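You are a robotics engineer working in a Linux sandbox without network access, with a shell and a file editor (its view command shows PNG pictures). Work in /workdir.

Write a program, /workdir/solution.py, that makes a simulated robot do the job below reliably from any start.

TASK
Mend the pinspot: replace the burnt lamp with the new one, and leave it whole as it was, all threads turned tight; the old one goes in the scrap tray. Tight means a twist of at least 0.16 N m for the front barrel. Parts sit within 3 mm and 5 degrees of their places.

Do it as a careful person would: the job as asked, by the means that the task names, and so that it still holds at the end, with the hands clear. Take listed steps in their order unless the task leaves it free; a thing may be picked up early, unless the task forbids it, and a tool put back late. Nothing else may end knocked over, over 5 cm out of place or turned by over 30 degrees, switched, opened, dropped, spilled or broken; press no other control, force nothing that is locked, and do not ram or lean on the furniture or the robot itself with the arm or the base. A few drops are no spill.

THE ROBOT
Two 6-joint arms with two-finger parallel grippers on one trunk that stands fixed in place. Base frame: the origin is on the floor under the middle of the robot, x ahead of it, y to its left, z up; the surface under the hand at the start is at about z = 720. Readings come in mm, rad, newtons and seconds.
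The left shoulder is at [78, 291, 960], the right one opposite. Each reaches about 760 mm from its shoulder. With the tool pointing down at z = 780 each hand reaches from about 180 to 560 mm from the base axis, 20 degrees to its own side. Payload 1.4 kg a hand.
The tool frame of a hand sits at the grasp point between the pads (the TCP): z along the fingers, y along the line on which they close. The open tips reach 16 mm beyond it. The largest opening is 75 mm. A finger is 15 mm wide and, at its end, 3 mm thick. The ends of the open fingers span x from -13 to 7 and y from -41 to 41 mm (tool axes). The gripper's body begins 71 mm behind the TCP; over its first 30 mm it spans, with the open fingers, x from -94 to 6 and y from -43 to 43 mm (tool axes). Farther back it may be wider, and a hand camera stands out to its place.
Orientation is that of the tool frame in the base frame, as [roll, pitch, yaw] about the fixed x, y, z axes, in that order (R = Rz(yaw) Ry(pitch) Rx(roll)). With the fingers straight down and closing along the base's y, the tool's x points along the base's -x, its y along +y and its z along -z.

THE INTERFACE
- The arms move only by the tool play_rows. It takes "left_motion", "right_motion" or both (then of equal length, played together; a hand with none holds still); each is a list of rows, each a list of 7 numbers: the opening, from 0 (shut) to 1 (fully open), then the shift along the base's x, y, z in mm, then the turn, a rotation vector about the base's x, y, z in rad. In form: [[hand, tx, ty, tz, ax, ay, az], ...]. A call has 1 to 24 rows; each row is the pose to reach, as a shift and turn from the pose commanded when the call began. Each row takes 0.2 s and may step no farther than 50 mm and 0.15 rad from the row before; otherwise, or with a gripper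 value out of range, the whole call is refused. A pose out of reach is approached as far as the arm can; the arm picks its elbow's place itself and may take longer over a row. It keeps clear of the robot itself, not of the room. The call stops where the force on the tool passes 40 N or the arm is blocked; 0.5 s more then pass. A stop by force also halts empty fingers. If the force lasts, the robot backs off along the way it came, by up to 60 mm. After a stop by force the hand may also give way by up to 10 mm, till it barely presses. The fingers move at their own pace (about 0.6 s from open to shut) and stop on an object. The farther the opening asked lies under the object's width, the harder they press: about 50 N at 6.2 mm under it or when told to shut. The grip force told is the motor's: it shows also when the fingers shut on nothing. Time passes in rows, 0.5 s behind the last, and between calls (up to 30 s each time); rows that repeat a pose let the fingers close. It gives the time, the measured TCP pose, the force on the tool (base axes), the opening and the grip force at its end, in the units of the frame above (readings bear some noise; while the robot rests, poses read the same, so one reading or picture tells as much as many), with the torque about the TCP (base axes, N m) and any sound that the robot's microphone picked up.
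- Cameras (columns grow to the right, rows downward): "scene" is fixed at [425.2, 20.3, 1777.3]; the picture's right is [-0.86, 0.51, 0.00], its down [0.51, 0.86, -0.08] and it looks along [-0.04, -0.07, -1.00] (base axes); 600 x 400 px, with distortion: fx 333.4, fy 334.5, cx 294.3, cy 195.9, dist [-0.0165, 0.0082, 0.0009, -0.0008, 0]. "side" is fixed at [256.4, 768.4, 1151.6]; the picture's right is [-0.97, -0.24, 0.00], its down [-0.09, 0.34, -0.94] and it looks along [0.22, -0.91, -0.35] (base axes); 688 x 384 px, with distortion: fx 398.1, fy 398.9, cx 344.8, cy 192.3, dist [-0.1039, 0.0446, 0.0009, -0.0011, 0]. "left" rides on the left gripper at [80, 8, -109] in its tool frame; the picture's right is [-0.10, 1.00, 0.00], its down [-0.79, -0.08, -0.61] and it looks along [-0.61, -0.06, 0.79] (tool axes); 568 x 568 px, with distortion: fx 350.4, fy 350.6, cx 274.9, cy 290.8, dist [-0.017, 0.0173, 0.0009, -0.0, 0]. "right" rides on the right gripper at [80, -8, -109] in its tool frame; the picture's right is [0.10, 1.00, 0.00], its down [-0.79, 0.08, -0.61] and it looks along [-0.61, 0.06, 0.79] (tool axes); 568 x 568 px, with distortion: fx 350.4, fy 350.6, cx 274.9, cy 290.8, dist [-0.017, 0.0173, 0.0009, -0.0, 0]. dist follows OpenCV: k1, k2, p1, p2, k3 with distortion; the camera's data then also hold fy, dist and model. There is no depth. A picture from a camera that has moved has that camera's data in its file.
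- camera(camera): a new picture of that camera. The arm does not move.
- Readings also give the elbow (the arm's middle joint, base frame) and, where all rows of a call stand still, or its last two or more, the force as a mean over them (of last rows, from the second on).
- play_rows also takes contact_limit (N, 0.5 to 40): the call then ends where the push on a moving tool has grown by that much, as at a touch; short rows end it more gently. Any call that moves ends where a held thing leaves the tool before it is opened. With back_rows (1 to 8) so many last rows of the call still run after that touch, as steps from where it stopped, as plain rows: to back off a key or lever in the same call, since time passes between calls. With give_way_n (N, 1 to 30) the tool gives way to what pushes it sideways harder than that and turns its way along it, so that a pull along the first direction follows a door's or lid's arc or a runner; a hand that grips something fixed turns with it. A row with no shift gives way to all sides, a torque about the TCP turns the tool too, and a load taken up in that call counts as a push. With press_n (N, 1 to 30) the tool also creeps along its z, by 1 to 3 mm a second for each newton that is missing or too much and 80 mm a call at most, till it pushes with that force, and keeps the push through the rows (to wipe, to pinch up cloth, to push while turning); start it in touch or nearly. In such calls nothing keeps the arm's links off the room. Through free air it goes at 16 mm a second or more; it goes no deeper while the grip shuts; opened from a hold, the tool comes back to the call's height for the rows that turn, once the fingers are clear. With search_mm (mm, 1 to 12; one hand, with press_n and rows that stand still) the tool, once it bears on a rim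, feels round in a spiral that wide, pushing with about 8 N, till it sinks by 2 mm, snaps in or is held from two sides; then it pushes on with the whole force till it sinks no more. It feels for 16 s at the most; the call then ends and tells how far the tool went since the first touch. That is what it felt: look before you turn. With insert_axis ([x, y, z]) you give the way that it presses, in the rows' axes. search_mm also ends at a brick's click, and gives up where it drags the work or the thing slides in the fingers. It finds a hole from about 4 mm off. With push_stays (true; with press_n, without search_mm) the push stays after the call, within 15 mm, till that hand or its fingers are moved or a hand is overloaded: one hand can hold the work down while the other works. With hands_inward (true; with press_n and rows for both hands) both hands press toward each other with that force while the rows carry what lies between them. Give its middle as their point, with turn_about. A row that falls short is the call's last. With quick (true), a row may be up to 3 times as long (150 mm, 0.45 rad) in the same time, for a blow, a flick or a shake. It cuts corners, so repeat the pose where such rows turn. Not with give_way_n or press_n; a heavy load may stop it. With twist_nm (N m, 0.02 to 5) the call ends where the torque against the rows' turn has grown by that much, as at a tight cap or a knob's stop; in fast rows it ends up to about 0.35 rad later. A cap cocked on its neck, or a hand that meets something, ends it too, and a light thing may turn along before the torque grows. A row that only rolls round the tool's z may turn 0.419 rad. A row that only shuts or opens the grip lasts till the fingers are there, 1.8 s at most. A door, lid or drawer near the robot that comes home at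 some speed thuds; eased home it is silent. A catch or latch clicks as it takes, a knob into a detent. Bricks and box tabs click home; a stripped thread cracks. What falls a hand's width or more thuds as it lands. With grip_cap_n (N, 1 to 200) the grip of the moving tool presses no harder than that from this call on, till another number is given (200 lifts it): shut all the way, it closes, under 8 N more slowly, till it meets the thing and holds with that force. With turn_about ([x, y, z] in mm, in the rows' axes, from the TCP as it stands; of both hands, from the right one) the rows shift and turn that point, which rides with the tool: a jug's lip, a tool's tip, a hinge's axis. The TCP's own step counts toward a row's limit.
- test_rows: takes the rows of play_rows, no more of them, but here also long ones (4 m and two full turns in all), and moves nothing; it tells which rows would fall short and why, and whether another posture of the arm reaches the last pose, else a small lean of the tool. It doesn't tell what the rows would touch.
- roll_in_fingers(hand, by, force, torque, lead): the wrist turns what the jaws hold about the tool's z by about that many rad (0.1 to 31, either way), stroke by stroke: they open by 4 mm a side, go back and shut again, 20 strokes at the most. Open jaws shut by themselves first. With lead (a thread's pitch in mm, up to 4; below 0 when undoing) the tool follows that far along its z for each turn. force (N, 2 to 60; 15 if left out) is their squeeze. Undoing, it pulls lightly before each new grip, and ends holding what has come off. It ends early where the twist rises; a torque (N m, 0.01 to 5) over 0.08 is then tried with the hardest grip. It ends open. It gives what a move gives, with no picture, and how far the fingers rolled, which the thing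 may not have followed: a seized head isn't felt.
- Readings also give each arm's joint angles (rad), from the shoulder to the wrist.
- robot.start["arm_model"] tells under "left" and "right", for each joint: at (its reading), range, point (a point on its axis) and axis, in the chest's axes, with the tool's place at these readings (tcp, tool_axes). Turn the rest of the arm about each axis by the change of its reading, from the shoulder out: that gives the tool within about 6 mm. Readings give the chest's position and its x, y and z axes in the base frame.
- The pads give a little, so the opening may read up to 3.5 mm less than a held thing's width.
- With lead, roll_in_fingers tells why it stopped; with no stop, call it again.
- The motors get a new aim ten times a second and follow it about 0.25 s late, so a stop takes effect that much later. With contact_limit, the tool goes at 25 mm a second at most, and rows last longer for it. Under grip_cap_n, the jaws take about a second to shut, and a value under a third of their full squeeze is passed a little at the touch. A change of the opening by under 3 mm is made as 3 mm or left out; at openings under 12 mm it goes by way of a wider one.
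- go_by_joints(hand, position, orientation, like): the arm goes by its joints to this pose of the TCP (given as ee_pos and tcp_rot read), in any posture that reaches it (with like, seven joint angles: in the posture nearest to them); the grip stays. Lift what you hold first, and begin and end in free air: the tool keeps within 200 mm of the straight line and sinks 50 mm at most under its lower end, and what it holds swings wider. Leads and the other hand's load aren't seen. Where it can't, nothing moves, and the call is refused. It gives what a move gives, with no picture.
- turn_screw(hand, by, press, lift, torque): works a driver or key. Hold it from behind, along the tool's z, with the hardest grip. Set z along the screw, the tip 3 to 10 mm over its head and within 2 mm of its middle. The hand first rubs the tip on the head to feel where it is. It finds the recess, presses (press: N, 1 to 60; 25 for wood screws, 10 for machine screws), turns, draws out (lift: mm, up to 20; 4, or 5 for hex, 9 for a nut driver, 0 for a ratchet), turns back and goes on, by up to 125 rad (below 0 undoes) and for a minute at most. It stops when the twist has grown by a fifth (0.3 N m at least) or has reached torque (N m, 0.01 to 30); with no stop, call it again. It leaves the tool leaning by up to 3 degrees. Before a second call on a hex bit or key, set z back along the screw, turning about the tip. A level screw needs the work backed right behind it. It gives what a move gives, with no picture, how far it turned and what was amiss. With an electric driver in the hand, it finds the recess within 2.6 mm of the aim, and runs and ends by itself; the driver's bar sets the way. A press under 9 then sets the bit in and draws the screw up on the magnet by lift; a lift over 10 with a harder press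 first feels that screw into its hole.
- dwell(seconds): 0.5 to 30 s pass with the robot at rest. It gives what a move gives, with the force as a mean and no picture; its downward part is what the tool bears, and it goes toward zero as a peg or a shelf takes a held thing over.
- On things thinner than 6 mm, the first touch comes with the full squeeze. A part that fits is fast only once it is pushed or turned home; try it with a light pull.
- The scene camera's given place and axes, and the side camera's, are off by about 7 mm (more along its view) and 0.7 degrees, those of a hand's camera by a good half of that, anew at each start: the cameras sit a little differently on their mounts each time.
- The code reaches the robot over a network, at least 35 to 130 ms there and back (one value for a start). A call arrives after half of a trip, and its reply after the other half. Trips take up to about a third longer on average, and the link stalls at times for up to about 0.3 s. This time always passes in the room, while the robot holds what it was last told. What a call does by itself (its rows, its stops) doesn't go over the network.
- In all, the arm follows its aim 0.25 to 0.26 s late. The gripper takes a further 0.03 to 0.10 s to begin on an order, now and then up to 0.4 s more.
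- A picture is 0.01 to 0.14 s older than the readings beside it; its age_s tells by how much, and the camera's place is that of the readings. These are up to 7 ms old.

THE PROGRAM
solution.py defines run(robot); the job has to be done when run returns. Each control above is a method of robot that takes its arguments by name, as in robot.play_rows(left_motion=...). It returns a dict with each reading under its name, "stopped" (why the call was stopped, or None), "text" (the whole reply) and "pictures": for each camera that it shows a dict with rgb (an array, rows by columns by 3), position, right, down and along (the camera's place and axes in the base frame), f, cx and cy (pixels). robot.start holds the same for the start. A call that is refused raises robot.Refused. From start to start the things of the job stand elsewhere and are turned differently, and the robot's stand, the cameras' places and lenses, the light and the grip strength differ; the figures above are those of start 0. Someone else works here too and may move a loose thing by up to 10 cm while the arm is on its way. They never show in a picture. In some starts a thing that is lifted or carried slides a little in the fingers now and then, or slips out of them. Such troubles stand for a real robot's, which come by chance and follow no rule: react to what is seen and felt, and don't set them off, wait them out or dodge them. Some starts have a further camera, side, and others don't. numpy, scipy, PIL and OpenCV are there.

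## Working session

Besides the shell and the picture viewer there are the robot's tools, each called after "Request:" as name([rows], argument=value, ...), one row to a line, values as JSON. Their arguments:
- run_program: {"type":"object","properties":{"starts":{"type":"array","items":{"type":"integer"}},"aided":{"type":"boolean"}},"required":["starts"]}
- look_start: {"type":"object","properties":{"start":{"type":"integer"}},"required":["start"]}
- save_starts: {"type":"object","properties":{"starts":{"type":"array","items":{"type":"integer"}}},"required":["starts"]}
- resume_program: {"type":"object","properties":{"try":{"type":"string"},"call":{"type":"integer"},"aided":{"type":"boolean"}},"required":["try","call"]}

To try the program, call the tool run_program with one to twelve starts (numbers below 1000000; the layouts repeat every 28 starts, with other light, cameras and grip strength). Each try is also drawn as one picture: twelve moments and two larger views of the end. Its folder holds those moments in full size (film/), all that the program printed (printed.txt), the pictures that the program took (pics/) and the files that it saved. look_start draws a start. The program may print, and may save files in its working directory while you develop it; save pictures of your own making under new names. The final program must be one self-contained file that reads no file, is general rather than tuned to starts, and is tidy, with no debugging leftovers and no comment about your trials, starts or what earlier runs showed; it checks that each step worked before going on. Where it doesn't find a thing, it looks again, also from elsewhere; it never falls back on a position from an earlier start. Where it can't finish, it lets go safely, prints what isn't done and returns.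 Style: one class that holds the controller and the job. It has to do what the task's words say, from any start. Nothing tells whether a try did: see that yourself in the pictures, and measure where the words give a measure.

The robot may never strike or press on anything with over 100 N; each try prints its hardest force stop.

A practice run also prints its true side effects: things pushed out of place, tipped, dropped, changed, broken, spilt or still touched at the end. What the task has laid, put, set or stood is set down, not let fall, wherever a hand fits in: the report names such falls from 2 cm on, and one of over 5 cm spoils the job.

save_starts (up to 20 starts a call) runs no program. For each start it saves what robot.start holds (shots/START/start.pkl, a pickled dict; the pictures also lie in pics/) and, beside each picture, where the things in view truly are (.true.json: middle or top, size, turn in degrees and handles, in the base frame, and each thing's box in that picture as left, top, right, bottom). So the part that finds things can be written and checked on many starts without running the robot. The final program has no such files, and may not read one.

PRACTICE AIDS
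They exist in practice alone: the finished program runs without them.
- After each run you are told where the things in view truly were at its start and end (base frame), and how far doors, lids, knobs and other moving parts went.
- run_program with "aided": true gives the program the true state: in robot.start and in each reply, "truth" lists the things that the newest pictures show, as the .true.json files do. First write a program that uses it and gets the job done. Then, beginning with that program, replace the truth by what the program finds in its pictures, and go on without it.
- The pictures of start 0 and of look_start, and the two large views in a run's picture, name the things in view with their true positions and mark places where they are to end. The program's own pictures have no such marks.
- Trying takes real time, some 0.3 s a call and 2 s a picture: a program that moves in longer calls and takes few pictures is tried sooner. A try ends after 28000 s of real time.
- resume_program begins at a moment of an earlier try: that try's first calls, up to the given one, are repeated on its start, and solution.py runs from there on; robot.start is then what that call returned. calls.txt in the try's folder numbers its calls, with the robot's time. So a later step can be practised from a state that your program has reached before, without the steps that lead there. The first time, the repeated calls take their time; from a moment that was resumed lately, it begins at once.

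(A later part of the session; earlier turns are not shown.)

```bash
cd /workdir; cat src/1_geometry.py src/5_robot.py
```

```text
"""Mend the pinspot: open it, change the lamp, close it again.

The motors' readings are off by degrees, so each arm first calibrates its hand camera on its own
fingers and its joints on the pinspot. From then on every part is placed by fitting its outline in
the hand camera's pictures, on the table as well as in the fingers. Lengths are in mm.
"""
from itertools import product
from types import SimpleNamespace as Record

import cv2
import numpy as np
from scipy.ndimage import map_coordinates
from scipy.optimize import least_squares
from scipy.spatial.transform import Rotation

DEG = np.pi / 180
X, Y, UP = np.eye(3)
TABLE = 720.0
TIGHT = 0.16  # N m
STIFFNESS = np.array([80e3, 80e3, 80e3, 10e3, 10e3, 10e3])  # of the joints, in N mm a radian
JOINTS = [0, 1, 3, 4, 5, 6]  # the third of the seven readings belongs to no joint


# ---------------------------------------------------------------- rotations and arm kinematics

def norm(v):
    return np.linalg.norm(v, axis=-1)


def unit(v):
    return v / np.maximum(norm(v), 1e-12)[..., None]


def cross(a, b):
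    return a[..., [1, 2, 0]] * b[..., [2, 0, 1]] - a[..., [2, 0, 1]] * b[..., [1, 2, 0]]


def wrap(angle):
    return (angle + np.pi) % (2 * np.pi) - np.pi


def heading(v):
    return np.arctan2(v[1], v[0])


def level(azimuth):
    return np.array([np.cos(azimuth), np.sin(azimuth), 0.0])


def rotation(vector):
    return cv2.Rodrigues(np.asarray(vector, float))[0]


def turn_of(matrix):
    return Rotation.from_matrix(matrix).as_rotvec()


def swing(a, b):
    """The least rotation that takes direction a to direction b."""
    axis = cross(a, b)
    return rotation(unit(axis) * np.arctan2(norm(axis), a @ b))


def leaning(azimuth, lean):
    """Tool axes with the fingers tipped from straight down toward the azimuth, the camera behind."""
    return rotation(UP * azimuth) @ rotation(-Y * lean) @ np.diag([-1.0, 1.0, -1.0])


def forward(arm, q):
    """Tool place, tool axes and Jacobian at these joint angles."""
    R, t, points, axes = np.eye(3), np.zeros(3), np.empty((6, 3)), np.empty((6, 3))
    for i in range(6):
        points[i], axes[i] = R @ arm.points[i] + t, R @ arm.axes[i]
        R = R @ rotation(arm.axes[i] * (q[i] - arm.rest[i]))
        t = points[i] - R @ arm.points[i]
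    p = R @ arm.tcp + t
    return p, R @ arm.frame, np.vstack([cross(axes, p - points).T, axes.T])


def inverse(arm, p, R, q):
    """Joint angles near q that give this pose, or None."""
    scale = np.array([.005] * 3 + [1] * 3)
    for _ in range(30):
        p0, R0, J = forward(arm, q)
        error, J = np.r_[p - p0, turn_of(R @ R0.T)] * scale, J * scale[:, None]
        if norm(error) < 3e-5:
            return q
        step = np.linalg.solve(J.T @ J + 1e-4 * np.eye(6), J.T @ error)
        q = q + step * min(1, .5 / abs(step).max())
        q[2] = max(q[2], .02)
    return None


def true_pose(arm, q):
    p, R, _ = forward(arm, q + arm.offsets)
    return p + arm.shift, R


def posture(arm, p, R, q=None, margin=.03):
    """The joint readings at which the tool truly has this pose, or None if it is out of reach."""
    q = inverse(arm, p - arm.shift, R, (arm.rest if q is None else q) + arm.offsets)
    if q is None:
        return None
    q = q - arm.offsets
    return q if min((q - arm.limits[:, 0]).min(), (arm.limits[:, 1] - q).min()) > margin else None


def eased(count):
    """Shares of a move for so many rows, speeding up and slowing down over a few of them."""
    i = np.arange(count) + .5
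    speed = np.minimum(np.minimum(i, count - i), 4)
    return np.cumsum(speed) / speed.sum()


class PinspotRepair:
    """The controller for both arms, and the job."""

    def __init__(self, robot):
        self.robot = robot
        self.left, self.right = (self.make_arm(name, side) for name, side in (("left", 1), ("right", -1)))
        # coloured: the piece of it that shows its colours; tilts: the ways it may rest on the table
        # seat: the height of its foot on the pinspot; proud: how far above that it may stop when lowered
        # waist: where it is gripped; bite: how far toward the fingertips; squeeze: with how many newtons
        # cant, short, dip: its tilt in degrees, its offset toward the arm and its depth as it enters
        self.barrel = Record(name="front barrel", profile=BARREL, coloured=BARREL, colours=(DARK,), tilts=(0, np.pi / 2),
                             seat=60.0, proud=13, lift=170, leans=(25, 32, 39, 46), waist=60, bite=0, squeeze=28, cant=-8, short=3, dip=13)
        self.stack = Record(name="lens tube", profile=STACK, coloured=LENS, colours=(AMBER, RED), tilts=(0,),
                            seat=69.4, proud=3.5, lift=140, leans=(25, 32, 39, 46), waist=29, bite=0, squeeze=26, cant=-6, short=2, dip=6)
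        self.burnt, self.lamp = (Record(name=name, profile=LAMP, coloured=LAMP, colours=(PALE, DARK), tilts=(0, LAMP_LIES, np.pi),
                                        seat=60.4, proud=7, lift=105, leans=(33, 40, 48), waist=41, bite=5, squeeze=35, cant=14, short=1.8, dip=3)
                                 for name in ("burnt lamp", "new lamp"))
        self.parts = [self.burnt, self.lamp, self.stack, self.barrel]
        for part in self.parts:
            part.arm = self.left if part is self.lamp else self.right
            part.pose = None  # where it was last seen on the table
        self.fitted = [self.burnt, self.stack, self.barrel]
        self.pinspot = self.tray = self.block = None
        self.working = self.left
        self.bare = np.zeros(CELLS.shape[:2], bool)  # where the table's top has been seen
        self.plugged = self.tight = self.snapped = False
        self.read(robot.start)
        for arm in (self.left, self.right):
            arm.goal = arm.q

    def make_arm(self, name, side):
        start = self.robot.start
        model, chest = start["arm_model"][name], np.array(start["chest position"])
        points = np.array(model["point"])[JOINTS] + chest
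        camera, p = make_view(start["pictures"][name]), np.array(start[name + "_ee_pos"])
        R = Rotation.from_euler("xyz", start[name + "_tcp_rot"]).as_matrix()
        mount = (camera.place - p) @ R, R.T @ camera.axes
        return Record(name=name, side=side, base=points[0], points=points, axes=unit(np.array(model["axis"])[JOINTS]),
                      rest=np.array(model["at"])[JOINTS], limits=np.array(model["range"])[JOINTS],
                      tcp=np.array(model["tcp"]) + chest, frame=Rotation.from_matrix(np.array(model["tool_axes"]).T).as_matrix(),
                      offsets=np.zeros(6), shift=np.zeros(3), drawn=mount, mount=mount, wood=camera.wood,
                      jaws=1.0, held=None, grasp=None, calibrated=False, retired=False, regrip=False)

    # ------------------------------------------------------------ moving
    # arm.goal is the posture in which the arm would rest, in free air, under its present command.

    def read(self, reply):
        self.reply = reply
        self.snapped |= "snap" in reply["text"].partition("heard:")[2]
        for arm in (self.left, self.right):
            R = Rotation.from_euler("xyz", reply[arm.name + "_tcp_rot"]).as_matrix()
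            rough = np.array(reply[arm.name + "_joint angles"])[JOINTS]
            fine = inverse(arm, np.array(reply[arm.name + "_ee_pos"]), R, rough)
            arm.q = rough if fine is None else fine
            arm.p, arm.R = true_pose(arm, arm.q)
            arm.opening, arm.force, arm.torque = (np.array(reply[f"{arm.name}_{key}"]) for key in ("opening", "force", "ft_torque"))

    def play(self, arm, postures, hold=2, **options):
        p0, R0, _ = forward(arm, arm.goal)
        poses = [forward(arm, q) for q in postures]
        rows = [[arm.jaws, *(p - p0), *turn_of(R @ R0.T)] for p, R, _ in poses + poses[-1:] * hold]
        self.read(self.robot.play_rows(**{arm.name + "_motion": np.array(rows).tolist()}, **options))
        arm.goal, arm.retired = postures[-1], False
        if self.reply["stopped"]:
            arm.goal = arm.q
            if "twist_nm" not in options:
                raise RuntimeError(f"the {arm.name} arm was {self.reply['stopped']}")

    def line(self, arm, p, R, q):
        """Postures along the straight way from posture q to this pose, or None."""
        p0, R0 = true_pose(arm, q)
        turn, way = turn_of(R @ R0.T), [q]
        for share in np.linspace(0, 1, 2 + int(max(norm(p - p0) / 15, norm(turn) / .08)))[1:]:
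            way.append(posture(arm, p0 + share * (p - p0), rotation(share * turn) @ R0, way[-1], -.01))
            if way[-1] is None or abs(way[-1] - way[-2]).max() > .5:
                return None
        return way

    def follow(self, arm, way, pace=30, hold=2, **options):
        """Go along these postures at up to so many mm a row, gently at both ends of each call."""
        way, poses = np.array(way), [forward(arm, q) for q in way]
        rows = [max(norm(b[0] - a[0]) / pace, norm(turn_of(b[1] @ a[1].T)) / min(.13, pace / 100), abs(dq).max() / .14)
                for a, b, dq in zip(poses, poses[1:], np.diff(way, axis=0))]
        marks = np.r_[0, np.cumsum(rows)] + 1e-9 * np.arange(len(way))
        calls = int(marks[-1] / 17) + 1
        share = marks[-1] / calls
        for call in range(calls):
            at = (call + eased(int(np.ceil(share + min(4, 1.5 * share))))) * share
            self.play(arm, list(np.array([np.interp(at, marks, angles) for angles in way.T]).T), hold * (call == calls - 1), **options)
            if self.reply["stopped"]:
                return

    def move(self, arm, p, R=None, pace=30, hold=2):
        way = self.line(arm, p, true_pose(arm, arm.goal)[1] if R is None else R, arm.goal)
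        if way is None:
            raise RuntimeError(f"the {arm.name} arm does not reach {np.round(p)}")
        self.follow(arm, way, pace, hold)

    def settle(self, arm, p, R, within=.7, tries=5):
        """In free air, take out what friction and sag leave of a move."""
        for _ in range(tries):
            miss, tilt = p - arm.p, norm(turn_of(R @ arm.R.T))
            if norm(miss[:2]) < within and abs(miss[2]) < 1 + 1.5 * within and tilt < (.4 + within) * DEG:
                break
            arm.goal = arm.q
            self.move(arm, p, R, 8)

    def push(self, arm, force, straight=.75):
        """Lead the command so that the soft joints push this much harder upward, unless the lead grows too long.
        A straight lead is short but also pushes sideways; one along the joints' give does not."""
        J = forward(arm, arm.q)[2]
        lead = force * (straight * np.linalg.solve(J, [0, 0, 2.5, 0, 0, 0]) + (1 - straight) * J[2] / STIFFNESS)
        if norm(true_pose(arm, arm.goal + lead)[0] - arm.p) > 92:
            return False
        self.follow(arm, [arm.goal, arm.goal + lead], 8, 3)
        return True

    def relax(self, arm):
        """In touch with something, take the command back to where the hand is."""
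        self.follow(arm, [arm.goal, arm.q], 10, 1)

    def set_jaws(self, arm, opening, squeeze=200):
        arm.jaws = opening / 75
        self.play(arm, [arm.goal], 0, grip_cap_n=squeeze)

    def heights(self, but=None):
        """How high the things on each cell of the table reach, with a little room round them."""
        unknown = ~self.bare & (CELLS[..., 0] > (self.pinspot.p[0] + 90 if self.pinspot else 700))
        unknown = cv2.dilate(cv2.erode(np.uint8(unknown), disc(33)), disc(45))
        # What hides the far side of the table is taken to rise like a board that leans back.
        high = np.float32(np.minimum(np.cumsum(np.maximum.accumulate(unknown), 0) * 2 * CELL, 275))
        hulls = [round_hull(part.profile, part.pose.p, part.pose.R) for part in self.parts if part.pose and part is not but]
        for thing, size in ((self.pinspot, (60, 75, 13)), (self.block, (30, 30, 18))):
            if thing:
                hulls.append(thing.p + lattice(thing.R, size, size))
        if self.pinspot:
            hulls.append(self.pinspot.p + KNOBS @ self.pinspot.R.T)
            hulls += [round_hull(profile, self.pinspot.p, self.pinspot.R) for profile in (HOUSING, SOCKET)]
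            hulls += [round_hull(part.profile, *self.seat_of(part)) for part in self.fitted if part is not but]
        hulls.sort(key=lambda hull: hull[:, 2].max())
        if self.tray:  # its walls, then the floor between them
            hulls[:0] = [self.tray.p + lattice(self.tray.R, size, size) for size in ((78, 58, 32), (68, 48, 4))]
        for hull in hulls:
            corners = cv2.convexHull(np.round(cell_of(hull)).astype(np.int32))
            cv2.fillConvexPoly(high, corners, hull[:, 2].max() - TABLE)
        return high

    def room(self, arm, poses, high, opening=None, margin=15, loaded=True):
        """The least height of the hand, and of what it holds, over whatever lies within the margin."""
        points = hand_points(arm.opening if opening is None else opening)
        if arm.held and loaded:
            points = np.vstack([points, round_hull(arm.held.profile, arm.grasp.p, arm.grasp.R)])
        high = cv2.dilate(high, disc(margin))
        points = np.vstack([p + points @ R.T for p, R in poses])
        return (points[:, 2] - TABLE - pick(high, cell_of(points))).min()

    def route(self, arm, p, R, high):
        """A clear way to the pose: straight, or else up, across and down."""
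        here, turned = true_pose(arm, arm.goal)
        end = posture(arm, p, R)
        if end is None:
            return None
        for height in (0, 830, 880, 930, 960, 1000):
            if 0 < height < min(here[2], p[2]):
                continue
            over = [np.r_[place[:2], max(place[2], height)] for place in (here, p)]
            up, down = self.line(arm, over[0], turned, arm.goal), self.line(arm, over[1], R, end)
            if up is None or down is None:
                continue
            for across in (self.line(arm, over[1], R, up[-1]), list(np.linspace(up[-1], down[-1], 30))):
                if across and abs(across[-1] - down[-1]).max() < .05:
                    poses = [true_pose(arm, q) for q in across]
                    ends = [true_pose(arm, q) for q in down]
                    if self.room(arm, poses, high) > 15 and self.room(arm, ends, high, margin=3) > 0:
                        return up + across + down[::-1]
        return None

    def travel(self, arm, p, R, hold=3):
        arm.goal = arm.q
        way = self.route(arm, p, R, self.heights())
        if way is None:
            raise RuntimeError(f"the {arm.name} arm has no clear way to {np.round(p)}")
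        self.follow(arm, way, 24 if arm.held else 34, hold)

    def retire(self, arm):
        if not arm.retired:
            self.travel(arm, np.array([235, 400 * arm.side, 950]), leaning(.4 * arm.side, 10 * DEG), 0)
            arm.retired = True

    def use(self, arm):
        self.retire(self.left if arm is self.right else self.right)
        self.working = arm
        return arm

    def radial(self, arm, place):
        return heading(place - arm.base)

    def seat_of(self, part):
        return self.pinspot.p + self.pinspot.R[:, 2] * part.seat, self.pinspot.R

    # ------------------------------------------------------------ looking

    def aim_view(self, arm, view):
        """Give the view the camera's true place, as far as it is known, and mask the hand in it."""
        view.tool = p, R = true_pose(arm, view.q)
        view.place, view.axes = p + R @ arm.mount[0], R @ arm.mount[1]
        view.blind = shadow(view, [p + hull @ R.T for hull in fingers(view.opening) + [PALM]], 4)
        return view

    def look(self, arm):
        view = make_view(self.robot.camera(camera=arm.name)["pictures"][arm.name], arm.wood)
        arm.wood += (view.wood - arm.wood) / 4
        R = view.axes @ arm.drawn[1].T
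        q = inverse(arm, view.place - R @ arm.drawn[0], R, arm.q)
        view.q, view.opening = arm.q if q is None else q, arm.opening
        return self.aim_view(arm, view)

    def look_at(self, arm, place, distance, azimuth, slopes=(20, 35, 5, 50)):
        """Look at a place from about this far, with the first lean of the tool that can get there."""
        high = self.heights()
        arm.goal = arm.q
        for slope in slopes:
            for turn in (0, .4, -.4):
                R = leaning(azimuth + turn, slope * DEG)
                p = place - R @ (arm.mount[0] + unit(np.array([-.42, 0, .91])) * distance)
                if self.route(arm, p, R, high):
                    self.travel(arm, p, R)
                    return self.look(arm)
        return None

    def survey(self, arm):
        """Views of the arm's half of the table, one after the other."""
        for x, y in ((430, 130), (380, 330), (560, 300), (580, 80), (420, -60), (400, 500), (260, 200)):
            place = np.array([x, y * arm.side, TABLE])
            view = self.look_at(arm, place, 390, self.radial(arm, place) / 2, (10, 25, 40))
            if view:
                yield view

    def chart(self, view):
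        self.bare |= cv2.morphologyEx(np.uint8(from_above(view) == WOOD), cv2.MORPH_OPEN, np.ones((6, 6))) > 0

    # ------------------------------------------------------------ calibrating

    def calibrate_camera(self, arm):
        """Find where the camera truly sits, from the fingers' edges at three openings."""
        place, axes = arm.drawn
        sightings = []
        for opening, turn in ((75, 0), (0, .2), (38, -.2), (75, .4)):
            arm.jaws = opening / 75
            self.travel(arm, np.array([300, 300 * arm.side, 930]), leaning(turn, 5 * DEG))
            view = self.look(arm)
            view.place, view.axes, view.blind = place, axes, np.zeros_like(view.blind)
            sightings.append((view, finger_edges(arm.opening, place)))
        starts = [best_shift(view, model, place, np.eye(3), lattice(axes, (9, 9, 9), (1.5, 1.5, 3)))[0] for view, model in sightings]
        fit = max((fit_pose(sightings, place + shift, np.eye(3), trust(3, .25), (6, 4, 3, 2, 2), (place, np.eye(3)))
                   for shift in starts), key=lambda fit: fit.score)
        if fit.score < .5:
            raise RuntimeError(f"the {arm.name} camera does not show its fingers")
        arm.mount = (place + (place - fit.p) @ fit.R, fit.R.T @ axes)
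        return fit

    def fit_pinspot(self, view, guess, doubt, calibrated=True):
        """The pinspot's pose in this view, within some mm of the guess, or None."""
        model = pinspot_edges(self.fitted[-1] if self.fitted else None)
        p, R = np.r_[guess.p[:2], TABLE], rotation(UP * heading(guess.R[:, 0]))
        frame = np.eye(3) if calibrated else view.axes
        p = p + best_shift(view, model, p, R, lattice(frame, (doubt, doubt, 0), (1.5, 1.5, 1)))[0]
        if calibrated:
            fit = fit_pose([(view, model)], p, R, trust([doubt, doubt, 1.5], [.5, .5, 4]), (8, 5, 3, 2, 2))
        else:
            fit = fit_pose([(view, model)], p, R, trust(doubt, 4), (10, 10, 7, 7, 5, 3, 2, 2))
        return fit if fit.score > .55 and fit.count > 60 else None

    def search_pinspot(self, view):
        fits = [self.fit_pinspot(view, Record(p=guess.p, R=guess.R @ rotation(UP * turn)), 15, False)
                for guess in find_rectangles(from_above(view, TABLE + 12), DARK, (60, 75), 2) for turn in (0, np.pi)]
        return max((fit for fit in fits if fit and fit.count > 80), key=lambda fit: fit.count, default=None)

    def solve_joints(self, arm, sightings, anchor=None):
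        """The joints' offsets and the base's shift that make all the sightings of the pinspot agree."""
        spread = np.r_[np.array([2, .5, .5, 2.5, 2.5, 3]) * DEG, 40, 40, 15]
        start = anchor or sightings[-1][1]

        def misfit(x):
            arm.offsets, arm.shift = np.split(x[:9] * spread, [6])
            self.pinspot = Record(p=np.r_[start.p[:2] + x[9:11], TABLE], R=rotation(UP * (heading(start.R[:, 0]) + x[11] * DEG)))
            gaps = [x[:9], x[9:] * (10 if anchor else 0.003)]
            for view, fit in sightings:
                p, R = true_pose(arm, view.q)
                turn = R @ arm.mount[1] @ view.axes.T
                seen = p + R @ arm.mount[0] + turn @ (fit.p - view.place)
                gaps.append(fit.weights @ np.r_[seen - self.pinspot.p, turn_of(turn @ fit.R @ self.pinspot.R.T)])
            return np.concatenate(gaps)

        for view, fit in sightings:
            lever = np.block([[np.eye(3), cross(np.eye(3), fit.p - view.place).T], [np.zeros((3, 3)), np.eye(3)]])
            noise = np.linalg.inv(fit.information + trust(50, 20)) + lever @ np.linalg.inv(trust(.5, .12)) @ lever.T
            fit.weights = np.linalg.cholesky(np.linalg.inv(noise)).T
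        best = least_squares(misfit, np.r_[np.r_[arm.offsets, arm.shift] / spread, 0, 0, 0], loss="soft_l1", max_nfev=15)
        gaps = misfit(best.x)[12:].reshape(-1, 6)
        self.read(self.reply)
        return np.sqrt(np.mean(gaps ** 2, 1))

    def find_pinspot(self, arm):
        for view in self.survey(arm):
            fit = self.search_pinspot(view)
            if fit:
                return Record(p=sight(view, project(view, fit.p), TABLE), R=rotation(UP * heading(fit.R[:, 0])))
        raise RuntimeError("the pinspot is nowhere in sight")

    def calibrate_joints(self, arm):
        """Look at the pinspot from all round, and fit the arm's errors to what is seen."""
        anchor, sightings = self.pinspot, []
        self.pinspot = anchor or self.find_pinspot(arm)
        stations = ((0, 20, 110, 190), (45, 12, 100, 180), (50, 32, 85, 135), (0, 48, 90, 125), (-50, 32, 85, 135),
                    (-45, 12, 100, 180), (0, 28, 15, 200), (25, 35, 110, 160), (-25, 35, 110, 160))
        for turn, lean, back, height in stations * 2:
            azimuth = self.radial(arm, self.pinspot.p) + turn * DEG
            p, R = self.pinspot.p - level(azimuth) * back + UP * height, leaning(azimuth, lean * DEG)
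            if not self.route(arm, p, R, self.heights()):
                continue
            self.travel(arm, p, R)
            view = self.look(arm)
            fit = self.fit_pinspot(view, self.pinspot, 24, False) or self.search_pinspot(view)
            if fit:
                sightings.append((view, fit))
                while (misfits := self.solve_joints(arm, sightings)).max() > 5 and len(sightings) > 1:
                    sightings.pop(0)  # the pinspot was moved, or mistaken
            if len(sightings) == 7:
                break
        if len(sightings) < 5:
            self.pinspot = None
            raise RuntimeError(f"the {arm.name} arm's sightings of the pinspot do not agree")
        if anchor and norm(anchor.p - self.pinspot.p) < 40:
            self.solve_joints(arm, sightings, anchor)
        for view, _ in sightings:
            self.chart(self.aim_view(arm, view))
        return misfits
```

```bash
cd /workdir; sed -n 1,480p src/6_job.py
```

```text
    # ------------------------------------------------------------ keeping track of things

    def held_pose(self, arm, tool=None):
        p, R = tool or (arm.p, arm.R)
        return p + R @ arm.grasp.p, R @ arm.grasp.R

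    def past_load(self, arm, view):
        """The view, less what the held part hides."""
        return masked(view, round_pieces(arm.held.profile, *self.held_pose(arm, view.tool))) if arm.held else view

    def sight_pinspot(self, arm, view):
        view = self.past_load(arm, view)
        fit = self.fit_pinspot(view, self.pinspot, 6) or self.search_pinspot(view)
        if not fit:
            raise RuntimeError("the pinspot is not where it was")
        self.pinspot = fit

    def sight_seated(self, view, part, doubt=1, height=3):
        """Fit a part that sits on the pinspot; its rise is how far it stands proud of its seat."""
        p, R = self.seat_of(part)
        model = round_edges(part.profile, 17 if part.profile is LAMP else 0)
        shift = best_shift(view, model, p, R, lattice(R, (2 * doubt, 2 * doubt, 2 * height), (1, 1, 1)))[0]
        fit = fit_pose([(view, model)], p + shift, R, trust([doubt, doubt, height], .5, R), (5, 3, 2, 2), (p, R))
        fit.rise = (fit.p - p) @ R[:, 2]
        return fit

    def sight_grasp(self, arm, view):
        """See how the part truly sits in the fingers: it may slide between the pads and swing about them."""
        p, R = view.tool
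        model, (foot, axes) = round_edges(arm.held.profile), self.held_pose(arm, view.tool)
        prior, fits = trust([8, .7, 8], [.8, 8, .8], R), []
        for swung in (None, 0, 8, -8, 16, -16, 26, -26):
            turn = rotation(R[:, 1] * (swung or 0) * DEG)
            start, along = p + turn @ (foot - p), turn @ axes[:, 2]
            if swung is not None:
                slides = lattice(np.c_[along, R[:, 1], cross(along, R[:, 1])], (32, 0, 12), (1, 1, 1))
                start = start + best_shift(view, model, start, turn @ axes, slides)[0]
            fits.append(fit_pose([(view, model)], start, turn @ axes, prior))
        fit = max(fits, key=lambda fit: fit.score + .05 * (fit is fits[0]))
        if fit.score < .35:
            raise RuntimeError(f"the {arm.held.name} is not seen in the fingers")
        arm.grasp = Record(p=(fit.p - p) @ R, R=R.T @ fit.R)
        return fit

    def sight_loose(self, view, part, guess=None):
        """Find a part on the table: where it is guessed to be, or near there, or anywhere in the view."""
        where = cv2.dilate(np.uint8(self.bare), disc(21)) * (self.heights(part) < 10)
        if part is self.burnt and self.tray:
            where |= self.in_tray(CELLS)
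        if guess:
            shift = best_shift(view, round_edges(part.profile), guess.p, guess.R, lattice(np.eye(3), (6, 6, 0), (1, 1, 1)))[0]
            fit = fit_resting(view, part, guess.p + shift, guess.R)
            if fit.merit > 1.05 and fit.count > 40:
                return fit
            where = where * (norm(CELLS - guess.p[:2]) < 140)
        return find_round(view, part, where)

    def in_tray(self, places):
        return (abs((places[..., :2] - self.tray.p[:2]) @ self.tray.R[:2, :2]) < [68, 48]).all(-1)

    def scrapped(self):
        pose = self.burnt.pose
        return bool(pose and self.tray and self.in_tray(pose.p + pose.R[:, 2] * LAMP[-1, 1] / 2))

    def sight_tray(self, view):
        for guess in find_rectangles(from_above(view, TABLE + 28), RED, (75, 55), 1):
            corners = guess.p + lattice(guess.R, (70, 50, 0), (70, 50, 1)) + UP * 18
            if guess.score > .6 and pick(~view.blind, project(view, corners), False).sum() > 6:
                self.tray = guess
                return True
        return False

    def search(self, arm, part):
        """Look all over the table for a part, and make sure of it from near by."""
        for view in self.survey(arm):
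            self.chart(view)
            guess = self.sight_loose(view, part)
            for turn in (0, .7) if guess else ():
                view = self.look_at(arm, guess.p, 240, self.radial(arm, guess.p) + turn * arm.side, (5, 20, 35))
                fit = view and self.sight_loose(view, part, guess)
                if fit:
                    self.chart(view)
                    self.block = find_block(view) or self.block
                    part.pose = fit
                    return
        raise RuntimeError(f"the {part.name} is nowhere in sight")

    # ------------------------------------------------------------ taking and laying

    def grips(self, arm, part, p, R):
        """Ways to take a part, best first, as azimuth, lean, height on the part and opening."""
        radial, width = self.radial(arm, p), 2 * part.profile[:, 0].max()
        if R[2, 2] > .9:
            over = self.pinspot.p + UP * (part.lift + part.waist)
            leans = [lean * DEG for lean in part.leans
                     if posture(arm, over, leaning(self.radial(arm, over), lean * DEG), margin=.2) is not None]
            turns = (20, 35, 0, 50, -20) if part is self.burnt else (0, 20, -20, 40, -40, 60, -60)
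            return [(radial + turn * DEG, lean, part.waist, min(width + 24, 75)) for lean in leans for turn in turns]
        return [(heading(R[:, 2]), lean * DEG, part.waist, width + room) for room in (18, 11) for lean in (-28, -22, -16)]

    def rough_grips(self, part, R):
        """Ways to take a lying lamp only to lay it elsewhere."""
        return [(heading(R[:, 2]) + turn, lean * DEG, height, 2 * radius + room)
                for room in (18, 11) for height, radius in ((41, 17), (10, 8)) for lean in (0, 15, -15, 30) for turn in (0, np.pi)]

    def plan_grip(self, arm, part, p, R, grips):
        """The first of the grips that is within reach and leaves the hand room."""
        high = self.heights(part)
        for azimuth, lean, height, opening in grips:
            axes, waist = leaning(azimuth, lean), p + R[:, 2] * height
            place = waist - axes @ [-2, 0, part.bite]
            place = place + UP * max(0, 3 - self.room(arm, [(place, axes)], 0 * high, opening))
            poses = [(place - axes[:, 2] * back, axes) for back in (0, 15, 30, 60)]
            if all(posture(arm, *pose, margin=.06) is not None for pose in (poses[0], poses[-1], (place + UP * 30, axes))) \
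                    and self.room(arm, poses, high, opening, 3) > 1:
                return Record(p=place, R=axes, before=poses[-1][0], opening=opening,
                              width=2 * np.interp(height, part.profile[1:-1, 1], part.profile[1:-1, 0]))
        return None

    def close_on(self, arm, part, width):
        self.set_jaws(arm, 0, part.squeeze)
        if not -4.5 < arm.opening - width < 2.5:
            raise RuntimeError(f"the fingers did not close on the {part.name}")

    def take(self, arm, part):
        """Go to a part on the pinspot or on the table, look at it once more, and grip it."""
        seen = False
        for _ in range(4):
            p, R = self.seat_of(part) if part in self.fitted else (part.pose.p, part.pose.R)
            grip = self.plan_grip(arm, part, p, R, self.grips(arm, part, p, R))
            arm.regrip = not grip
            if not grip and part.profile is LAMP and R[2, 2] < .9:
                grip = self.plan_grip(arm, part, p, R, self.rough_grips(part, R))
            if not grip:
                raise RuntimeError(f"the {arm.name} hand finds no way to grip the {part.name}")
            if seen and norm(grip.before - arm.p) < 25 and norm(turn_of(grip.R @ arm.R.T)) < .25:
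                break
            arm.jaws = 1.0
            self.travel(arm, grip.before, grip.R)
            view, seen = self.look(arm), True
            if part in self.fitted:
                self.sight_pinspot(arm, view)
            else:
                self.block = find_block(view) or self.block
                part.pose = self.sight_loose(view, part, part.pose)
                if not part.pose:
                    raise RuntimeError(f"the {part.name} is not where it was")
        else:
            raise RuntimeError(f"the {part.name} does not keep its place")
        arm.goal, arm.jaws = arm.q, grip.opening / 75
        self.move(arm, grip.p - grip.R[:, 2] * 35, grip.R, 12)
        self.settle(arm, grip.p - grip.R[:, 2] * 35, grip.R, 1.5)
        self.move(arm, grip.p, grip.R, 8)
        self.settle(arm, grip.p, grip.R, 1, 2)
        self.close_on(arm, part, grip.width)
        axes = arm.R.T @ R
        axes = swing(axes[:, 2], unit(axes[:, 2] * [1, 0, 1])) @ axes
        arm.held, arm.grasp = part, Record(p=(p - arm.p) @ arm.R * [1, 0, 1], R=axes)

    def holding(self, arm, p, azimuth, tilt=0, up=UP):
        """The tool's pose that has the held part's foot at p and its top tilted toward the azimuth."""
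        axis = arm.grasp.R[:, 2]
        R = leaning(azimuth, np.arctan2(-axis[0], -axis[2]) - tilt)
        R = swing(R @ axis, up * np.cos(tilt) + level(azimuth) * np.sin(tilt)) @ R
        return p - R @ arm.grasp.p, R

    def let_go(self, arm):
        """Open the fingers and draw them back."""
        self.relax(arm)
        self.set_jaws(arm, min(arm.opening + 18, 75))
        arm.held, arm.goal, arm.regrip = None, arm.q, False
        self.move(arm, arm.p - arm.R[:, 2] * 35 + UP * 25, pace=12)

    def free_spots(self, arm):
        """Places on the arm's side of the pinspot with bare table round them, best first."""
        free = self.bare & (self.heights() == 0)
        room = cv2.distanceTransform(free.astype(np.uint8), cv2.DIST_L2, 5) * CELL
        aside, ahead = (CELLS[..., 1] - self.pinspot.p[1]) * arm.side, norm(CELLS - arm.base[:2])
        merit = np.minimum(room, 85) - .1 * norm(CELLS - self.pinspot.p[:2]) - .15 * abs(ahead - 400) + .3 * np.minimum(aside - 60, 0)
        return [np.r_[CELLS[i], TABLE] for i in peaks(np.where(room > 42, merit, -999), -999, 12, 40)]

    def set_down(self, arm, places):
        """Set the held part down at the first of these places, azimuths and tilts that the hand can get to."""
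        part, high = arm.held, self.heights(arm.held)

        def pose(place, azimuth, tilt, height):
            R = rotation(UP * azimuth) @ rotation(Y * tilt)
            middle = R[:, 2] * part.profile[-1, 1] / 2
            foot = place + np.r_[-middle[:2], height - round_hull(part.profile, 0, R)[:, 2].min()]
            return self.holding(arm, foot, azimuth, tilt)

        arm.goal = arm.q
        for target in places:
            p, R = pose(*target, 0)
            if posture(arm, p, R, margin=.08) is not None and self.room(arm, [(p, R)], high, arm.opening + 18, 9, False) > 2 \
                    and self.route(arm, *pose(*target, 40), high):
                break
        else:
            raise RuntimeError(f"there is no place to set the {part.name} down")
        self.travel(arm, *pose(*target, 40))
        self.check_hold(arm)
        self.sight_grasp(arm, self.look(arm))
        self.move(arm, *pose(*target, 8), 10)
        arm.goal = arm.q
        self.move(arm, *pose(*target, -6), 4)
        place, azimuth, tilt = target
        part.pose = Record(p=np.r_[self.held_pose(arm)[0][:2], place[2] + abs(np.sin(tilt)) * part.profile[1, 0]],
                           R=rotation(UP * azimuth) @ rotation(Y * tilt))
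        self.let_go(arm)

    def check_hold(self, arm):
        if arm.opening < 10:
            raise RuntimeError(f"the {arm.held.name} slipped out of the fingers")

    def park(self, arm):
        """Stand the held part on the table."""
        part = arm.held
        self.set_down(arm, [(spot, self.radial(arm, spot) + turn * DEG, 0) for spot in self.free_spots(arm) for turn in (0, 25, -25, 50, -50)])
        part.pose = self.sight_loose(self.look(arm), part, part.pose)

    # ------------------------------------------------------------ work on the pinspot

    def foot_height(self, arm):
        return (self.held_pose(arm)[0] - self.pinspot.p) @ self.pinspot.R[:, 2]

    def on_axis(self, arm, height, azimuth, aside=0, tilt=0):
        up = self.pinspot.R[:, 2]
        return self.holding(arm, self.pinspot.p + aside + up * height, azimuth, tilt, up)

    def azimuths(self, arm, stations):
        """The run of azimuths, about the arm's own, over which it can hold the part on the pinspot's
        axis at all of these heights and cants."""
        radial, run = self.radial(arm, self.pinspot.p), []
        for azimuth in radial + np.arange(-65, 66, 5) * DEG:
            poses = [self.on_axis(arm, height, azimuth, 0, cant) for height, cant in stations]
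            if all(posture(arm, *pose, margin=.1) is not None for pose in poses):
                run.append(azimuth)
            elif run and azimuth > radial:
                break
            else:
                run = []
        return run

    def azimuth(self, arm):
        radial = self.radial(arm, arm.p)
        return radial + wrap(heading(cross(arm.R[:, 1], UP)) - radial)

    def sweep(self, arm, start, end, height, rise=0, **options):
        """Swing the hand round the pinspot's axis."""
        way = [arm.goal]
        for share in np.linspace(0, 1, 2 + int(abs(end - start) / .1)):
            way.append(posture(arm, *self.on_axis(arm, height + share * rise, start + share * (end - start)), way[-1], -.05))
        if any(q is None for q in way):
            raise RuntimeError(f"the {arm.name} arm does not reach round the pinspot")
        self.follow(arm, way, **options)

    def stroke(self, arm, start, end, lead, **options):
        """Open the fingers, swing to the start, grip the barrel again and turn it to the end."""
        self.relax(arm)
        self.set_jaws(arm, 75)
        arm.held, arm.goal = None, arm.q
        self.sweep(arm, self.azimuth(arm), start, self.barrel.seat + 2)
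        fit = self.fit_pinspot(self.look(arm), self.pinspot, 4)
        self.say('  restroke', fit and (fit.p - self.pinspot.p, round(fit.score, 2), fit.count))
        self.pinspot = fit or self.pinspot
        self.settle(arm, *self.on_axis(arm, self.barrel.seat + 2, start), 1.2, 1)
        self.close_on(arm, self.barrel, 2 * BARREL[2, 0])
        arm.held = self.barrel
        self.sweep(arm, start, end, self.foot_height(arm) + lead / 2, lead / 2, **options)

    def comes_up(self, arm):
        """Pull lightly. Does the held part follow?"""
        before = self.foot_height(arm)
        self.relax(arm)
        self.push(arm, 6.5, 0)
        self.say('  pull', round(self.foot_height(arm) - before, 1), arm.force, arm.opening)
        return self.foot_height(arm) > before + 4

    def strokes(self, arm):
        """The azimuths between which the hand can turn the barrel."""
        run = self.azimuths(arm, ((self.barrel.seat - 4, 0), (self.barrel.seat + 20, 0)))
        if len(run) < 9:
            raise RuntimeError(f"the {arm.name} arm does not reach round the pinspot")
        return run[0], run[-1]

    def unscrew(self, arm):
        start, end = self.strokes(arm)
        self.tight = False
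        for turned in np.arange(end - start, 11 * np.pi, end - start):
            self.stroke(arm, start, end, 4)
            if turned > 4 * np.pi and self.comes_up(arm):
                return
        raise RuntimeError("the front barrel does not come off")

    def tighten(self, arm):
        """Twist the barrel on by degrees. Does it hold against three times the twist that counts as tight?"""
        self.set_jaws(arm, 0, 40)
        start, height = self.azimuth(arm), self.foot_height(arm)
        for step in range(7):
            self.sweep(arm, start - step * 1.2 * DEG, start - (step + 1) * 1.2 * DEG, height, hold=3)
            self.say('  tighten', round((start - self.azimuth(arm)) / DEG, 1), arm.torque * 100, arm.opening)
            if arm.torque[2] > 3 * TIGHT:
                return True
        return False

    def screw_on(self, arm):
        self.take(arm, self.barrel)
        end, start = self.strokes(arm)
        for _ in np.arange(0, 11 * np.pi, start - end):
            self.stroke(arm, start, end, -6, twist_nm=.25)
            self.say('  stroke', arm.force, arm.torque * 100, arm.opening, self.reply['stopped'])
            if self.reply["stopped"] and self.tighten(arm):
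                self.let_go(arm)
                self.tight = True
                return
        raise RuntimeError("the front barrel does not come tight")

    def hold_down(self, arm, other):
        """Press on the pinspot's plate with shut fingers. The hand lies on its side, to leave the other one room."""
        high, beside = self.heights(), other.p + hand_points(other.opening) @ other.R.T
        for tip, lean, turn in product(([-32, 34, 13], [-38, 42, 13]), (45, 38, 52, 32), (-60, -50, -70, -40, -80)):
            R = self.pinspot.R @ leaning(turn * DEG, lean * DEG) @ rotation(UP * np.pi / 2)
            p = self.pinspot.p + self.pinspot.R @ tip - R @ [-1.5, 0, 16]
            before = p - R[:, 2] * 60 + UP * 25
            if posture(arm, p, R, margin=.1) is not None and self.room(arm, [(p + UP * 4, R)], high, 0, 3) > 0 \
                    and norm(beside[:, None] - p - hand_points(0) @ R.T).min() > 22 and self.route(arm, before, R, high):
                break
        else:
            raise RuntimeError(f"the {arm.name} hand finds no room to hold the pinspot down")
        arm.jaws = 0
        self.travel(arm, before, R)
        self.move(arm, p + UP * 8, R, 10)
        self.settle(arm, p + UP * 8, R, 1.5, 2)
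        self.move(arm, p - UP * 3, R, 5)
        for _ in range(4):
            self.push(arm, -4, .4)
        self.say('  hold', tip, turn, lean, arm.p - p, arm.force)
        if arm.force[2] < 6 or abs(arm.p[2] - p[2]) > 10:
            raise RuntimeError(f"the {arm.name} hand does not bear on the pinspot's plate")

    def withdraw(self, arm):
        """Ease off, and draw the hand back from what it was at."""
        self.relax(arm)
        self.move(arm, arm.p - arm.R[:, 2] * 45 + UP * 25, pace=12)

    def unplug(self, arm):
        """Pull the lamp out of its socket while the other hand holds the pinspot down."""
        self.hold_down(self.left, arm)
        before = self.foot_height(arm)
        while self.foot_height(arm) < before + 8 and self.push(arm, 3.5):
            self.say('  unplug', round(self.foot_height(arm) - before, 1), arm.force, arm.opening)
            self.check_hold(arm)
        if self.foot_height(arm) < before + 8 or arm.force[2] < -10:
            self.relax(arm)
            raise RuntimeError("the burnt lamp does not come out")
        self.withdraw(self.left)

    def plug_in(self, arm):
        """Press the lamp home until it snaps in, and try it with a light pull."""
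        self.snapped = False
        while not self.snapped and self.foot_height(arm) > self.lamp.seat - 12 and self.push(arm, -4):
            self.say('  plug', round(self.foot_height(arm), 1), arm.force, arm.opening, self.snapped)
        if self.comes_up(arm):
            self.fitted.pop()
            raise RuntimeError("the new lamp does not snap in")
        self.plugged = True

    def lift_off(self, arm):
        """Draw the held part straight up until its foot is seen to clear what stands on the pinspot."""
        clear = self.entry() + 22
        run = self.azimuths(arm, ((arm.held.seat, 0), (clear + 25, 0))) or [self.radial(arm, self.pinspot.p)]
        start, height = self.azimuth(arm), self.foot_height(arm) + 4
        end = np.clip(start, run[0], run[-1])
        arm.goal = arm.q
        self.sweep(arm, start, end, height, 4)
        for _ in range(3):
            self.move(arm, *self.on_axis(arm, max(clear, self.foot_height(arm)) + 4, end), 8)
            self.check_hold(arm)
            g = self.sight_grasp(arm, self.look(arm))
            self.say('  lifted', round(self.foot_height(arm) - self.entry(), 1), round(g.score, 2), arm.grasp.p, arm.grasp.R[:, 2] / DEG)
            if self.foot_height(arm) > clear - 6:
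                return
        raise RuntimeError(f"the {arm.held.name} does not come clear")

    def entry(self):
        """The height of the pinspot as it stands."""
        return max([SOCKET_TOP] + [part.seat + part.profile[-1, 1] for part in self.fitted])

    def line_up(self, arm, doubt):
        """Look how the held part and the pinspot truly stand."""
        view = self.look(arm)
        self.check_hold(arm)
        g = self.sight_grasp(arm, view)
        if arm.held is self.barrel:  # it hides most of the plate
            fit = self.sight_seated(self.past_load(arm, view), self.stack, doubt, doubt / 5)
            if fit.score < .5:
                raise RuntimeError("the lens tube is not where it was")
            self.pinspot.p = fit.p - self.pinspot.R[:, 2] * self.stack.seat
            self.say('  stack', round(fit.score, 2), round(fit.rise, 1))
        else:
            self.sight_pinspot(arm, view)
        self.say('  line up', self.held_pose(arm)[0] - self.pinspot.p, 'grasp', round(g.score, 2), arm.grasp.p, arm.grasp.R[:, 2] / DEG, 'pin', round(self.pinspot.score, 2), self.pinspot.count, self.pinspot.p, self.pinspot.R[:2, 2] / DEG)

    def lower(self, arm, height, azimuth, aside=0, cant=0, step=6):
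        """Lower the held part's foot to this height by steps, keeping it on its line, until it bears on something."""
        lead, stalls = np.zeros(3), 0
        aim = (self.held_pose(arm, true_pose(arm, arm.goal))[0] - self.pinspot.p) @ self.pinspot.R[:, 2]
        while True:
            before, aim = self.foot_height(arm), aim - step
            self.move(arm, *self.on_axis(arm, aim, azimuth, aside + lead, cant), 4 + step / 4)
            self.check_hold(arm)
            now = self.foot_height(arm)
            drift = self.held_pose(arm)[0] - self.pinspot.p - self.pinspot.R[:, 2] * now - aside
            lead = np.clip(lead - .6 * drift, -3, 3)
            self.say('    lower', round(now - self.entry(), 1), 'lag', round(now - aim, 1), 'drift', (drift @ rotation(UP * azimuth))[:2], arm.force)
            if now < height:
                return True
            if now - aim > 13 or now - aim > 8 and before - now < 1.5:
                return False

    def enter(self, arm):
        """Lower the held part into its place. It starts canted, so that its rim guides it like a chamfer."""
        part, entry = arm.held, self.entry()
        for sense in (1, -1):
            cant = sense * part.cant * DEG
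            run = self.azimuths(arm, ((part.seat - 8, 0), (entry + 32, 0), (entry + 9, cant)))
            if len(run) > 4 + 3 * sense:
                break
        else:
            raise RuntimeError(f"the {arm.name} arm does not reach the pinspot")
        azimuth = run[len(run) // 2]
        self.travel(arm, *self.on_axis(arm, entry + 32, azimuth))
        self.line_up(arm, 5)
        for short, side in ((1, 0), (1.5, 0), (1.2, 1.2), (1.2, -1.2), (.5, 0), (2, 0)):
            arm.goal = arm.q
            self.move(arm, *self.on_axis(arm, entry + 18, azimuth), 8)
            self.line_up(arm, 1)
            across = cross(UP, level(azimuth)) * side
            aside = across - level(azimuth) * sense * short * part.short
            self.settle(arm, *self.on_axis(arm, entry + 7, azimuth, aside, cant), .6)
            arm.goal = arm.q
            if self.lower(arm, entry - part.dip, azimuth, aside, cant):
                self.lower(arm, entry - part.dip - 5, azimuth, across, cant / 2)
                if self.lower(arm, part.seat + part.proud + 12, azimuth, step=10):
                    self.lower(arm, part.seat - 3, azimuth)
                if self.foot_height(arm) < part.seat + part.proud:
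                    return
            self.relax(arm)
        raise RuntimeError(f"the {part.name} does not go into its place")

    # ------------------------------------------------------------ the job

    def prepare(self, arm):
        """Calibrate the arm and chart its half of the table."""
        self.calibrate_camera(arm)
        m = self.calibrate_joints(arm)
        for _, view in zip(range(4), self.survey(arm)):
            self.chart(view)
            self.sight_tray(view)
            self.block = find_block(view) or self.block
        arm.calibrated = True
        self.say(arm.name, 'ready', arm.offsets / DEG, m, self.pinspot.p)

    def remove(self, arm, part):
        self.take(arm, part)
        if part is self.barrel:
            self.unscrew(arm)
        elif part.profile is LAMP:
            self.unplug(arm)
        self.fitted.pop()
        self.lift_off(arm)

    def fetch(self, arm, part):
        """Take a part up from the table."""
        self.take(arm, part)
        part.pose = None
        self.move(arm, arm.p + UP * 35, pace=10)
        self.check_hold(arm)
```

```bash
cd /workdir; sed -n 480,620p src/6_job.py; cat wrap.py drv.py ed.py
```

```text
    def lay_lamp(self, arm):
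        """Lay the lamp down again, in the open and turned so that it can be taken the right way."""
        part, flipped = arm.held, arm.grasp.R[0, 2] > 0
        places = [(spot, self.radial(arm, spot) + turn * DEG) for spot in self.free_spots(arm) for turn in (-75, 75, -60, 60, -90, 90)]
        good = [(spot, toward + np.pi * flipped, LAMP_LIES * (-1 if flipped else 1)) for spot, toward in places
                if self.plan_grip(arm, part, *(pose := (spot + UP * 8 - level(toward) * 22, rotation(UP * toward) @ rotation(Y * LAMP_LIES))), self.grips(arm, part, *pose)[:1])]
        self.set_down(arm, good)

    def scrap(self, arm):
        for distance in (300, 380):
            view = self.tray and self.look_at(arm, self.tray.p, distance, self.radial(arm, self.tray.p), (5, 20, 35))
            if view and self.sight_tray(self.past_load(arm, view)):
                break
        else:
            if not any(self.sight_tray(self.past_load(arm, view)) for view in self.survey(arm)):
                raise RuntimeError("the scrap tray is nowhere in sight")
        radial = self.radial(arm, self.tray.p)
        self.set_down(arm, [(self.tray.p + UP * 4 - level(radial + turn * DEG) * back, radial + turn * DEG, tilt)
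                            for tilt in (LAMP_LIES, 60 * DEG, 45 * DEG, 0) for back in (0, 12) for turn in (0, 30, -30, 60, -60, 85, -85)])
        self.burnt.pose = self.sight_loose(self.look(arm), self.burnt, self.burnt.pose)
        self.say('  scrapped', self.burnt.pose and (self.burnt.pose.p, round(self.burnt.pose.merit, 2)), self.scrapped())

    def install(self, arm):
        part = arm.held
        if part not in self.fitted:
            self.enter(arm)
            self.fitted.append(part)
        if part is self.lamp:
            self.plug_in(arm)
        self.let_go(arm)
        view = self.look(arm)
        self.sight_pinspot(arm, view)
        fit = self.sight_seated(view, part)
        self.say('  seated', round(fit.score, 2), fit.count, round(fit.rise, 1), round(colour_share(view, part, fit.p, fit.R), 2))

    def advance(self):
        """Do the next thing that the state of the work calls for. Returns False when all is done."""
        lost = [part for part in self.parts if not (part.pose or part in self.fitted or part is part.arm.held)]
        if not self.left.calibrated:
            self.prepare(self.use(self.left))
        elif lost:
            self.search(self.use(lost[0].arm), lost[0])
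        elif not self.right.calibrated:
            self.prepare(self.use(self.right))
        elif self.burnt in self.fitted:
            if self.right.held:
                self.park(self.use(self.right))
            else:
                self.remove(self.use(self.right), self.fitted[-1])
        elif not self.scrapped():
            if self.right.held:
                self.scrap(self.use(self.right))
            else:
                self.fetch(self.use(self.right), self.burnt)
        elif self.lamp in self.fitted and not self.plugged:
            self.take(self.use(self.left), self.lamp)
            self.install(self.left)
        elif len(self.fitted) < 3:
            part = (self.lamp, self.stack, self.barrel)[len(self.fitted)]
            arm = self.use(part.arm)
            if not arm.held:
                self.fetch(arm, part)
            elif not arm.regrip:
                self.install(arm)
            elif part is self.lamp:
                self.lay_lamp(arm)
            else:
                self.park(arm)
        elif not self.tight:
            self.screw_on(self.use(self.right))
        else:
            self.retire(self.right)
            return False
        return True

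    def review_pinspot(self, arm):
        """Look where the pinspot stands now. Returns the view."""
        for turn in (0, .6, -.6, None, 0, .6):
            if turn is None:
                self.pinspot = self.find_pinspot(arm)
                continue
            view = self.look_at(arm, self.pinspot.p + UP * 70, 250 + 40 * bool(arm.held), self.radial(arm, self.pinspot.p) + turn, (25, 40, 10))
            view = view and self.past_load(arm, view)
            fit = view and (self.fit_pinspot(view, self.pinspot, 12) or self.search_pinspot(view))
            if fit:
                self.pinspot = self.fit_pinspot(view, fit, 6) or fit
                return view
        raise RuntimeError("the pinspot is nowhere in sight")

    def get_clear(self, arm):
        """After a setback, bring the hand into the clear. Returns the part that it has lost, if any."""
        part = arm.held
        self.relax(arm)
        if part and arm.opening > 10:
            arm.regrip = True
            on_pinspot = norm((self.held_pose(arm)[0] - self.pinspot.p)[:2]) < 25
            if part in self.fitted or on_pinspot and self.foot_height(arm) < part.seat + part.proud:
                self.fitted += [part] * (part not in self.fitted)
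                self.let_go(arm)
            elif on_pinspot and self.foot_height(arm) < self.entry() + 10:
                self.lift_off(arm)
            return None
        if arm.jaws == 0 and arm.opening > 3:
            self.set_jaws(arm, min(arm.opening + 18, 75))
        arm.held, arm.regrip = None, False
        if self.room(arm, [(arm.p, arm.R)], self.heights()) < 15:
            self.withdraw(arm)
        return part

    def recover(self):
        """Get both hands clear, and see how things stand on the pinspot."""
        lost = [self.get_clear(arm) for arm in (self.left, self.right) if not arm.retired]
        arm = self.use(self.working)
        if arm.calibrated:
            view = self.review_pinspot(arm)
            for part in lost:
                if part and part not in self.fitted:
                    fit, part.pose = self.sight_seated(view, part), None
                    self.say('  fell back?', round(fit.score, 2), fit.count, round(fit.rise, 1), round(colour_share(view, part, fit.p, fit.R), 2))
                    if fit.score > .55:
                        self.fitted.append(part)

    def run(self):
        setbacks, upset = 0, False
        while setbacks < 6:
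            try:
                if upset:
                    self.recover()
                upset = False
                if not self.advance():
                    print("The pinspot is mended.")
                    return
            except (RuntimeError, self.robot.Refused) as trouble:
                print(f"Setback: {trouble}.")
                setbacks, upset = setbacks + 1, True


def run(robot):
    PinspotRepair(robot).run()
"""dev wrapper: logs truth, keeps checkpoints"""
import sys,time,pickle,os,traceback
sys.path.insert(0,'/workdir')
from core import *
import core
np.set_printoptions(precision=1,suppress=True,linewidth=200)
class Spy:
    def __init__(s,robot,n=0): s.r=robot; s.start=robot.start; s.Refused=robot.Refused; s.n=n; s.truth={}; s.held=lambda:[]; s.note(robot.start)
    def note(s,o):
        s.last=o
        if 'heard' in o['text']: print('    ',s.n,'heard',o.get('heard'))
        for t in o.get('truth') or []:
            if 'centre' in t:
                old=s.truth.get(t['name'])
                if old and t['name'] not in s.held() and (norm(np.array(t['centre'])-old['centre'])>9 or abs(t['tilt']-old['tilt'])>9): print('     ',s.n,'TRUTH',t['name'],old['centre'],'->',t['centre'],'tilt',t['tilt'])
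                s.truth[t['name']]=t
        return o
    def __getattr__(s,name):
        def call(**k):
            o=getattr(s.r,name)(**k); s.n+=1; return s.note(o)
        return call
class Job(PinspotRepair):
    def say(s,*a): print(f"[{s.robot.n} t{s.reply['clock']:.0f} c{time.process_time():.0f}]",*a,flush=True)
    def tr(s,*names):
        for n in names:
            t=s.robot.truth.get(n)
            if t: s.say('   truth',n,t['centre'],'yaw',t['yaw'],'tilt',t['tilt'])
    def advance(s):
        more=super().advance()
        s.say('state',[p.name for p in s.fitted],'held',[a.held and a.held.name for a in(s.left,s.right)],'scrapped',s.scrapped(),'tight',s.tight)
        s.mark(f'{s.robot.n}'); return more
    def run(s):
        s.robot.held=lambda:[n for a in(s.left,s.right) if a.held for n in ([a.held.name]+['amber filter lens']*(a.held is s.stack))]
        super().run()
    def mark(s,name):
        d={k:v for k,v in s.__dict__.items() if k not in('robot','reply')}
        pickle.dump((s.robot.n,d),open(f'state_{name}.pkl','wb'))
    def look(s,arm):
        v=super().look(arm); v.n=s.robot.n
        pic=s.robot.last['pictures'][arm.name]; os.makedirs('views',exist_ok=True)
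        pickle.dump(dict(pic=pic,place=v.place,axes=v.axes,q=v.q,opening=v.opening,tool=true_pose(arm,v.q),truth=dict(s.robot.truth),arm=arm.name,pinspot=s.pinspot,held=arm.held and arm.held.name,grasp=arm.grasp),open(f'views/{v.n:03d}.pkl','wb'))
        return v
    @classmethod
    def resume(cls,robot,f):
        n,d=pickle.load(open('/workdir/runs/'+f,'rb')); s=cls.__new__(cls); s.__dict__.update(d); s.robot=Spy(robot,n)
        class R0: start=pickle.load(open('/workdir/shots/4/start.pkl','rb'))
        F=PinspotRepair(R0)
        for k in('barrel','stack','lamp','burnt'):
            p=getattr(s,k); keep=dict(pose=p.pose,arm=p.arm); vars(p).update(vars(getattr(F,k))); vars(p).update(keep)
        for k,v in vars(F).items(): s.__dict__.setdefault(k,v)
        for a in(s.left,s.right):
            for k,v in vars(F.left).items(): vars(a).setdefault(k,v)
        s.read(robot.start); return s
import sys; sys.path.insert(0,'/workdir')
from wrap import *
def run(robot):
    out=sys.stdout; sys.stdout=open('log.txt','w',buffering=1)
    try: Job(Spy(robot)).run()
    except Exception as e: traceback.print_exc(file=sys.stdout); print('FAILED',repr(e),file=out)
    for l in open('log.txt'):
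        if l.startswith(('The pin','Not done')): print(l.strip(),file=out)
def sub(f,a,b):
    s=open(f).read(); assert s.count(a)==1,(f,a,s.count(a)); open(f,'w').write(s.replace(a,b))
def between(f,a,b,new):
    s=open(f).read(); assert s.count(a)==1,(f,a,s.count(a)); i=s.index(a); j=s.index(b,i) if b else len(s); open(f,'w').write(s[:i]+new+s[j:])
G,V,M,Rb,J='src/1_geometry.py','src/2_vision.py','src/3_models.py','src/5_robot.py','src/6_job.py'
```

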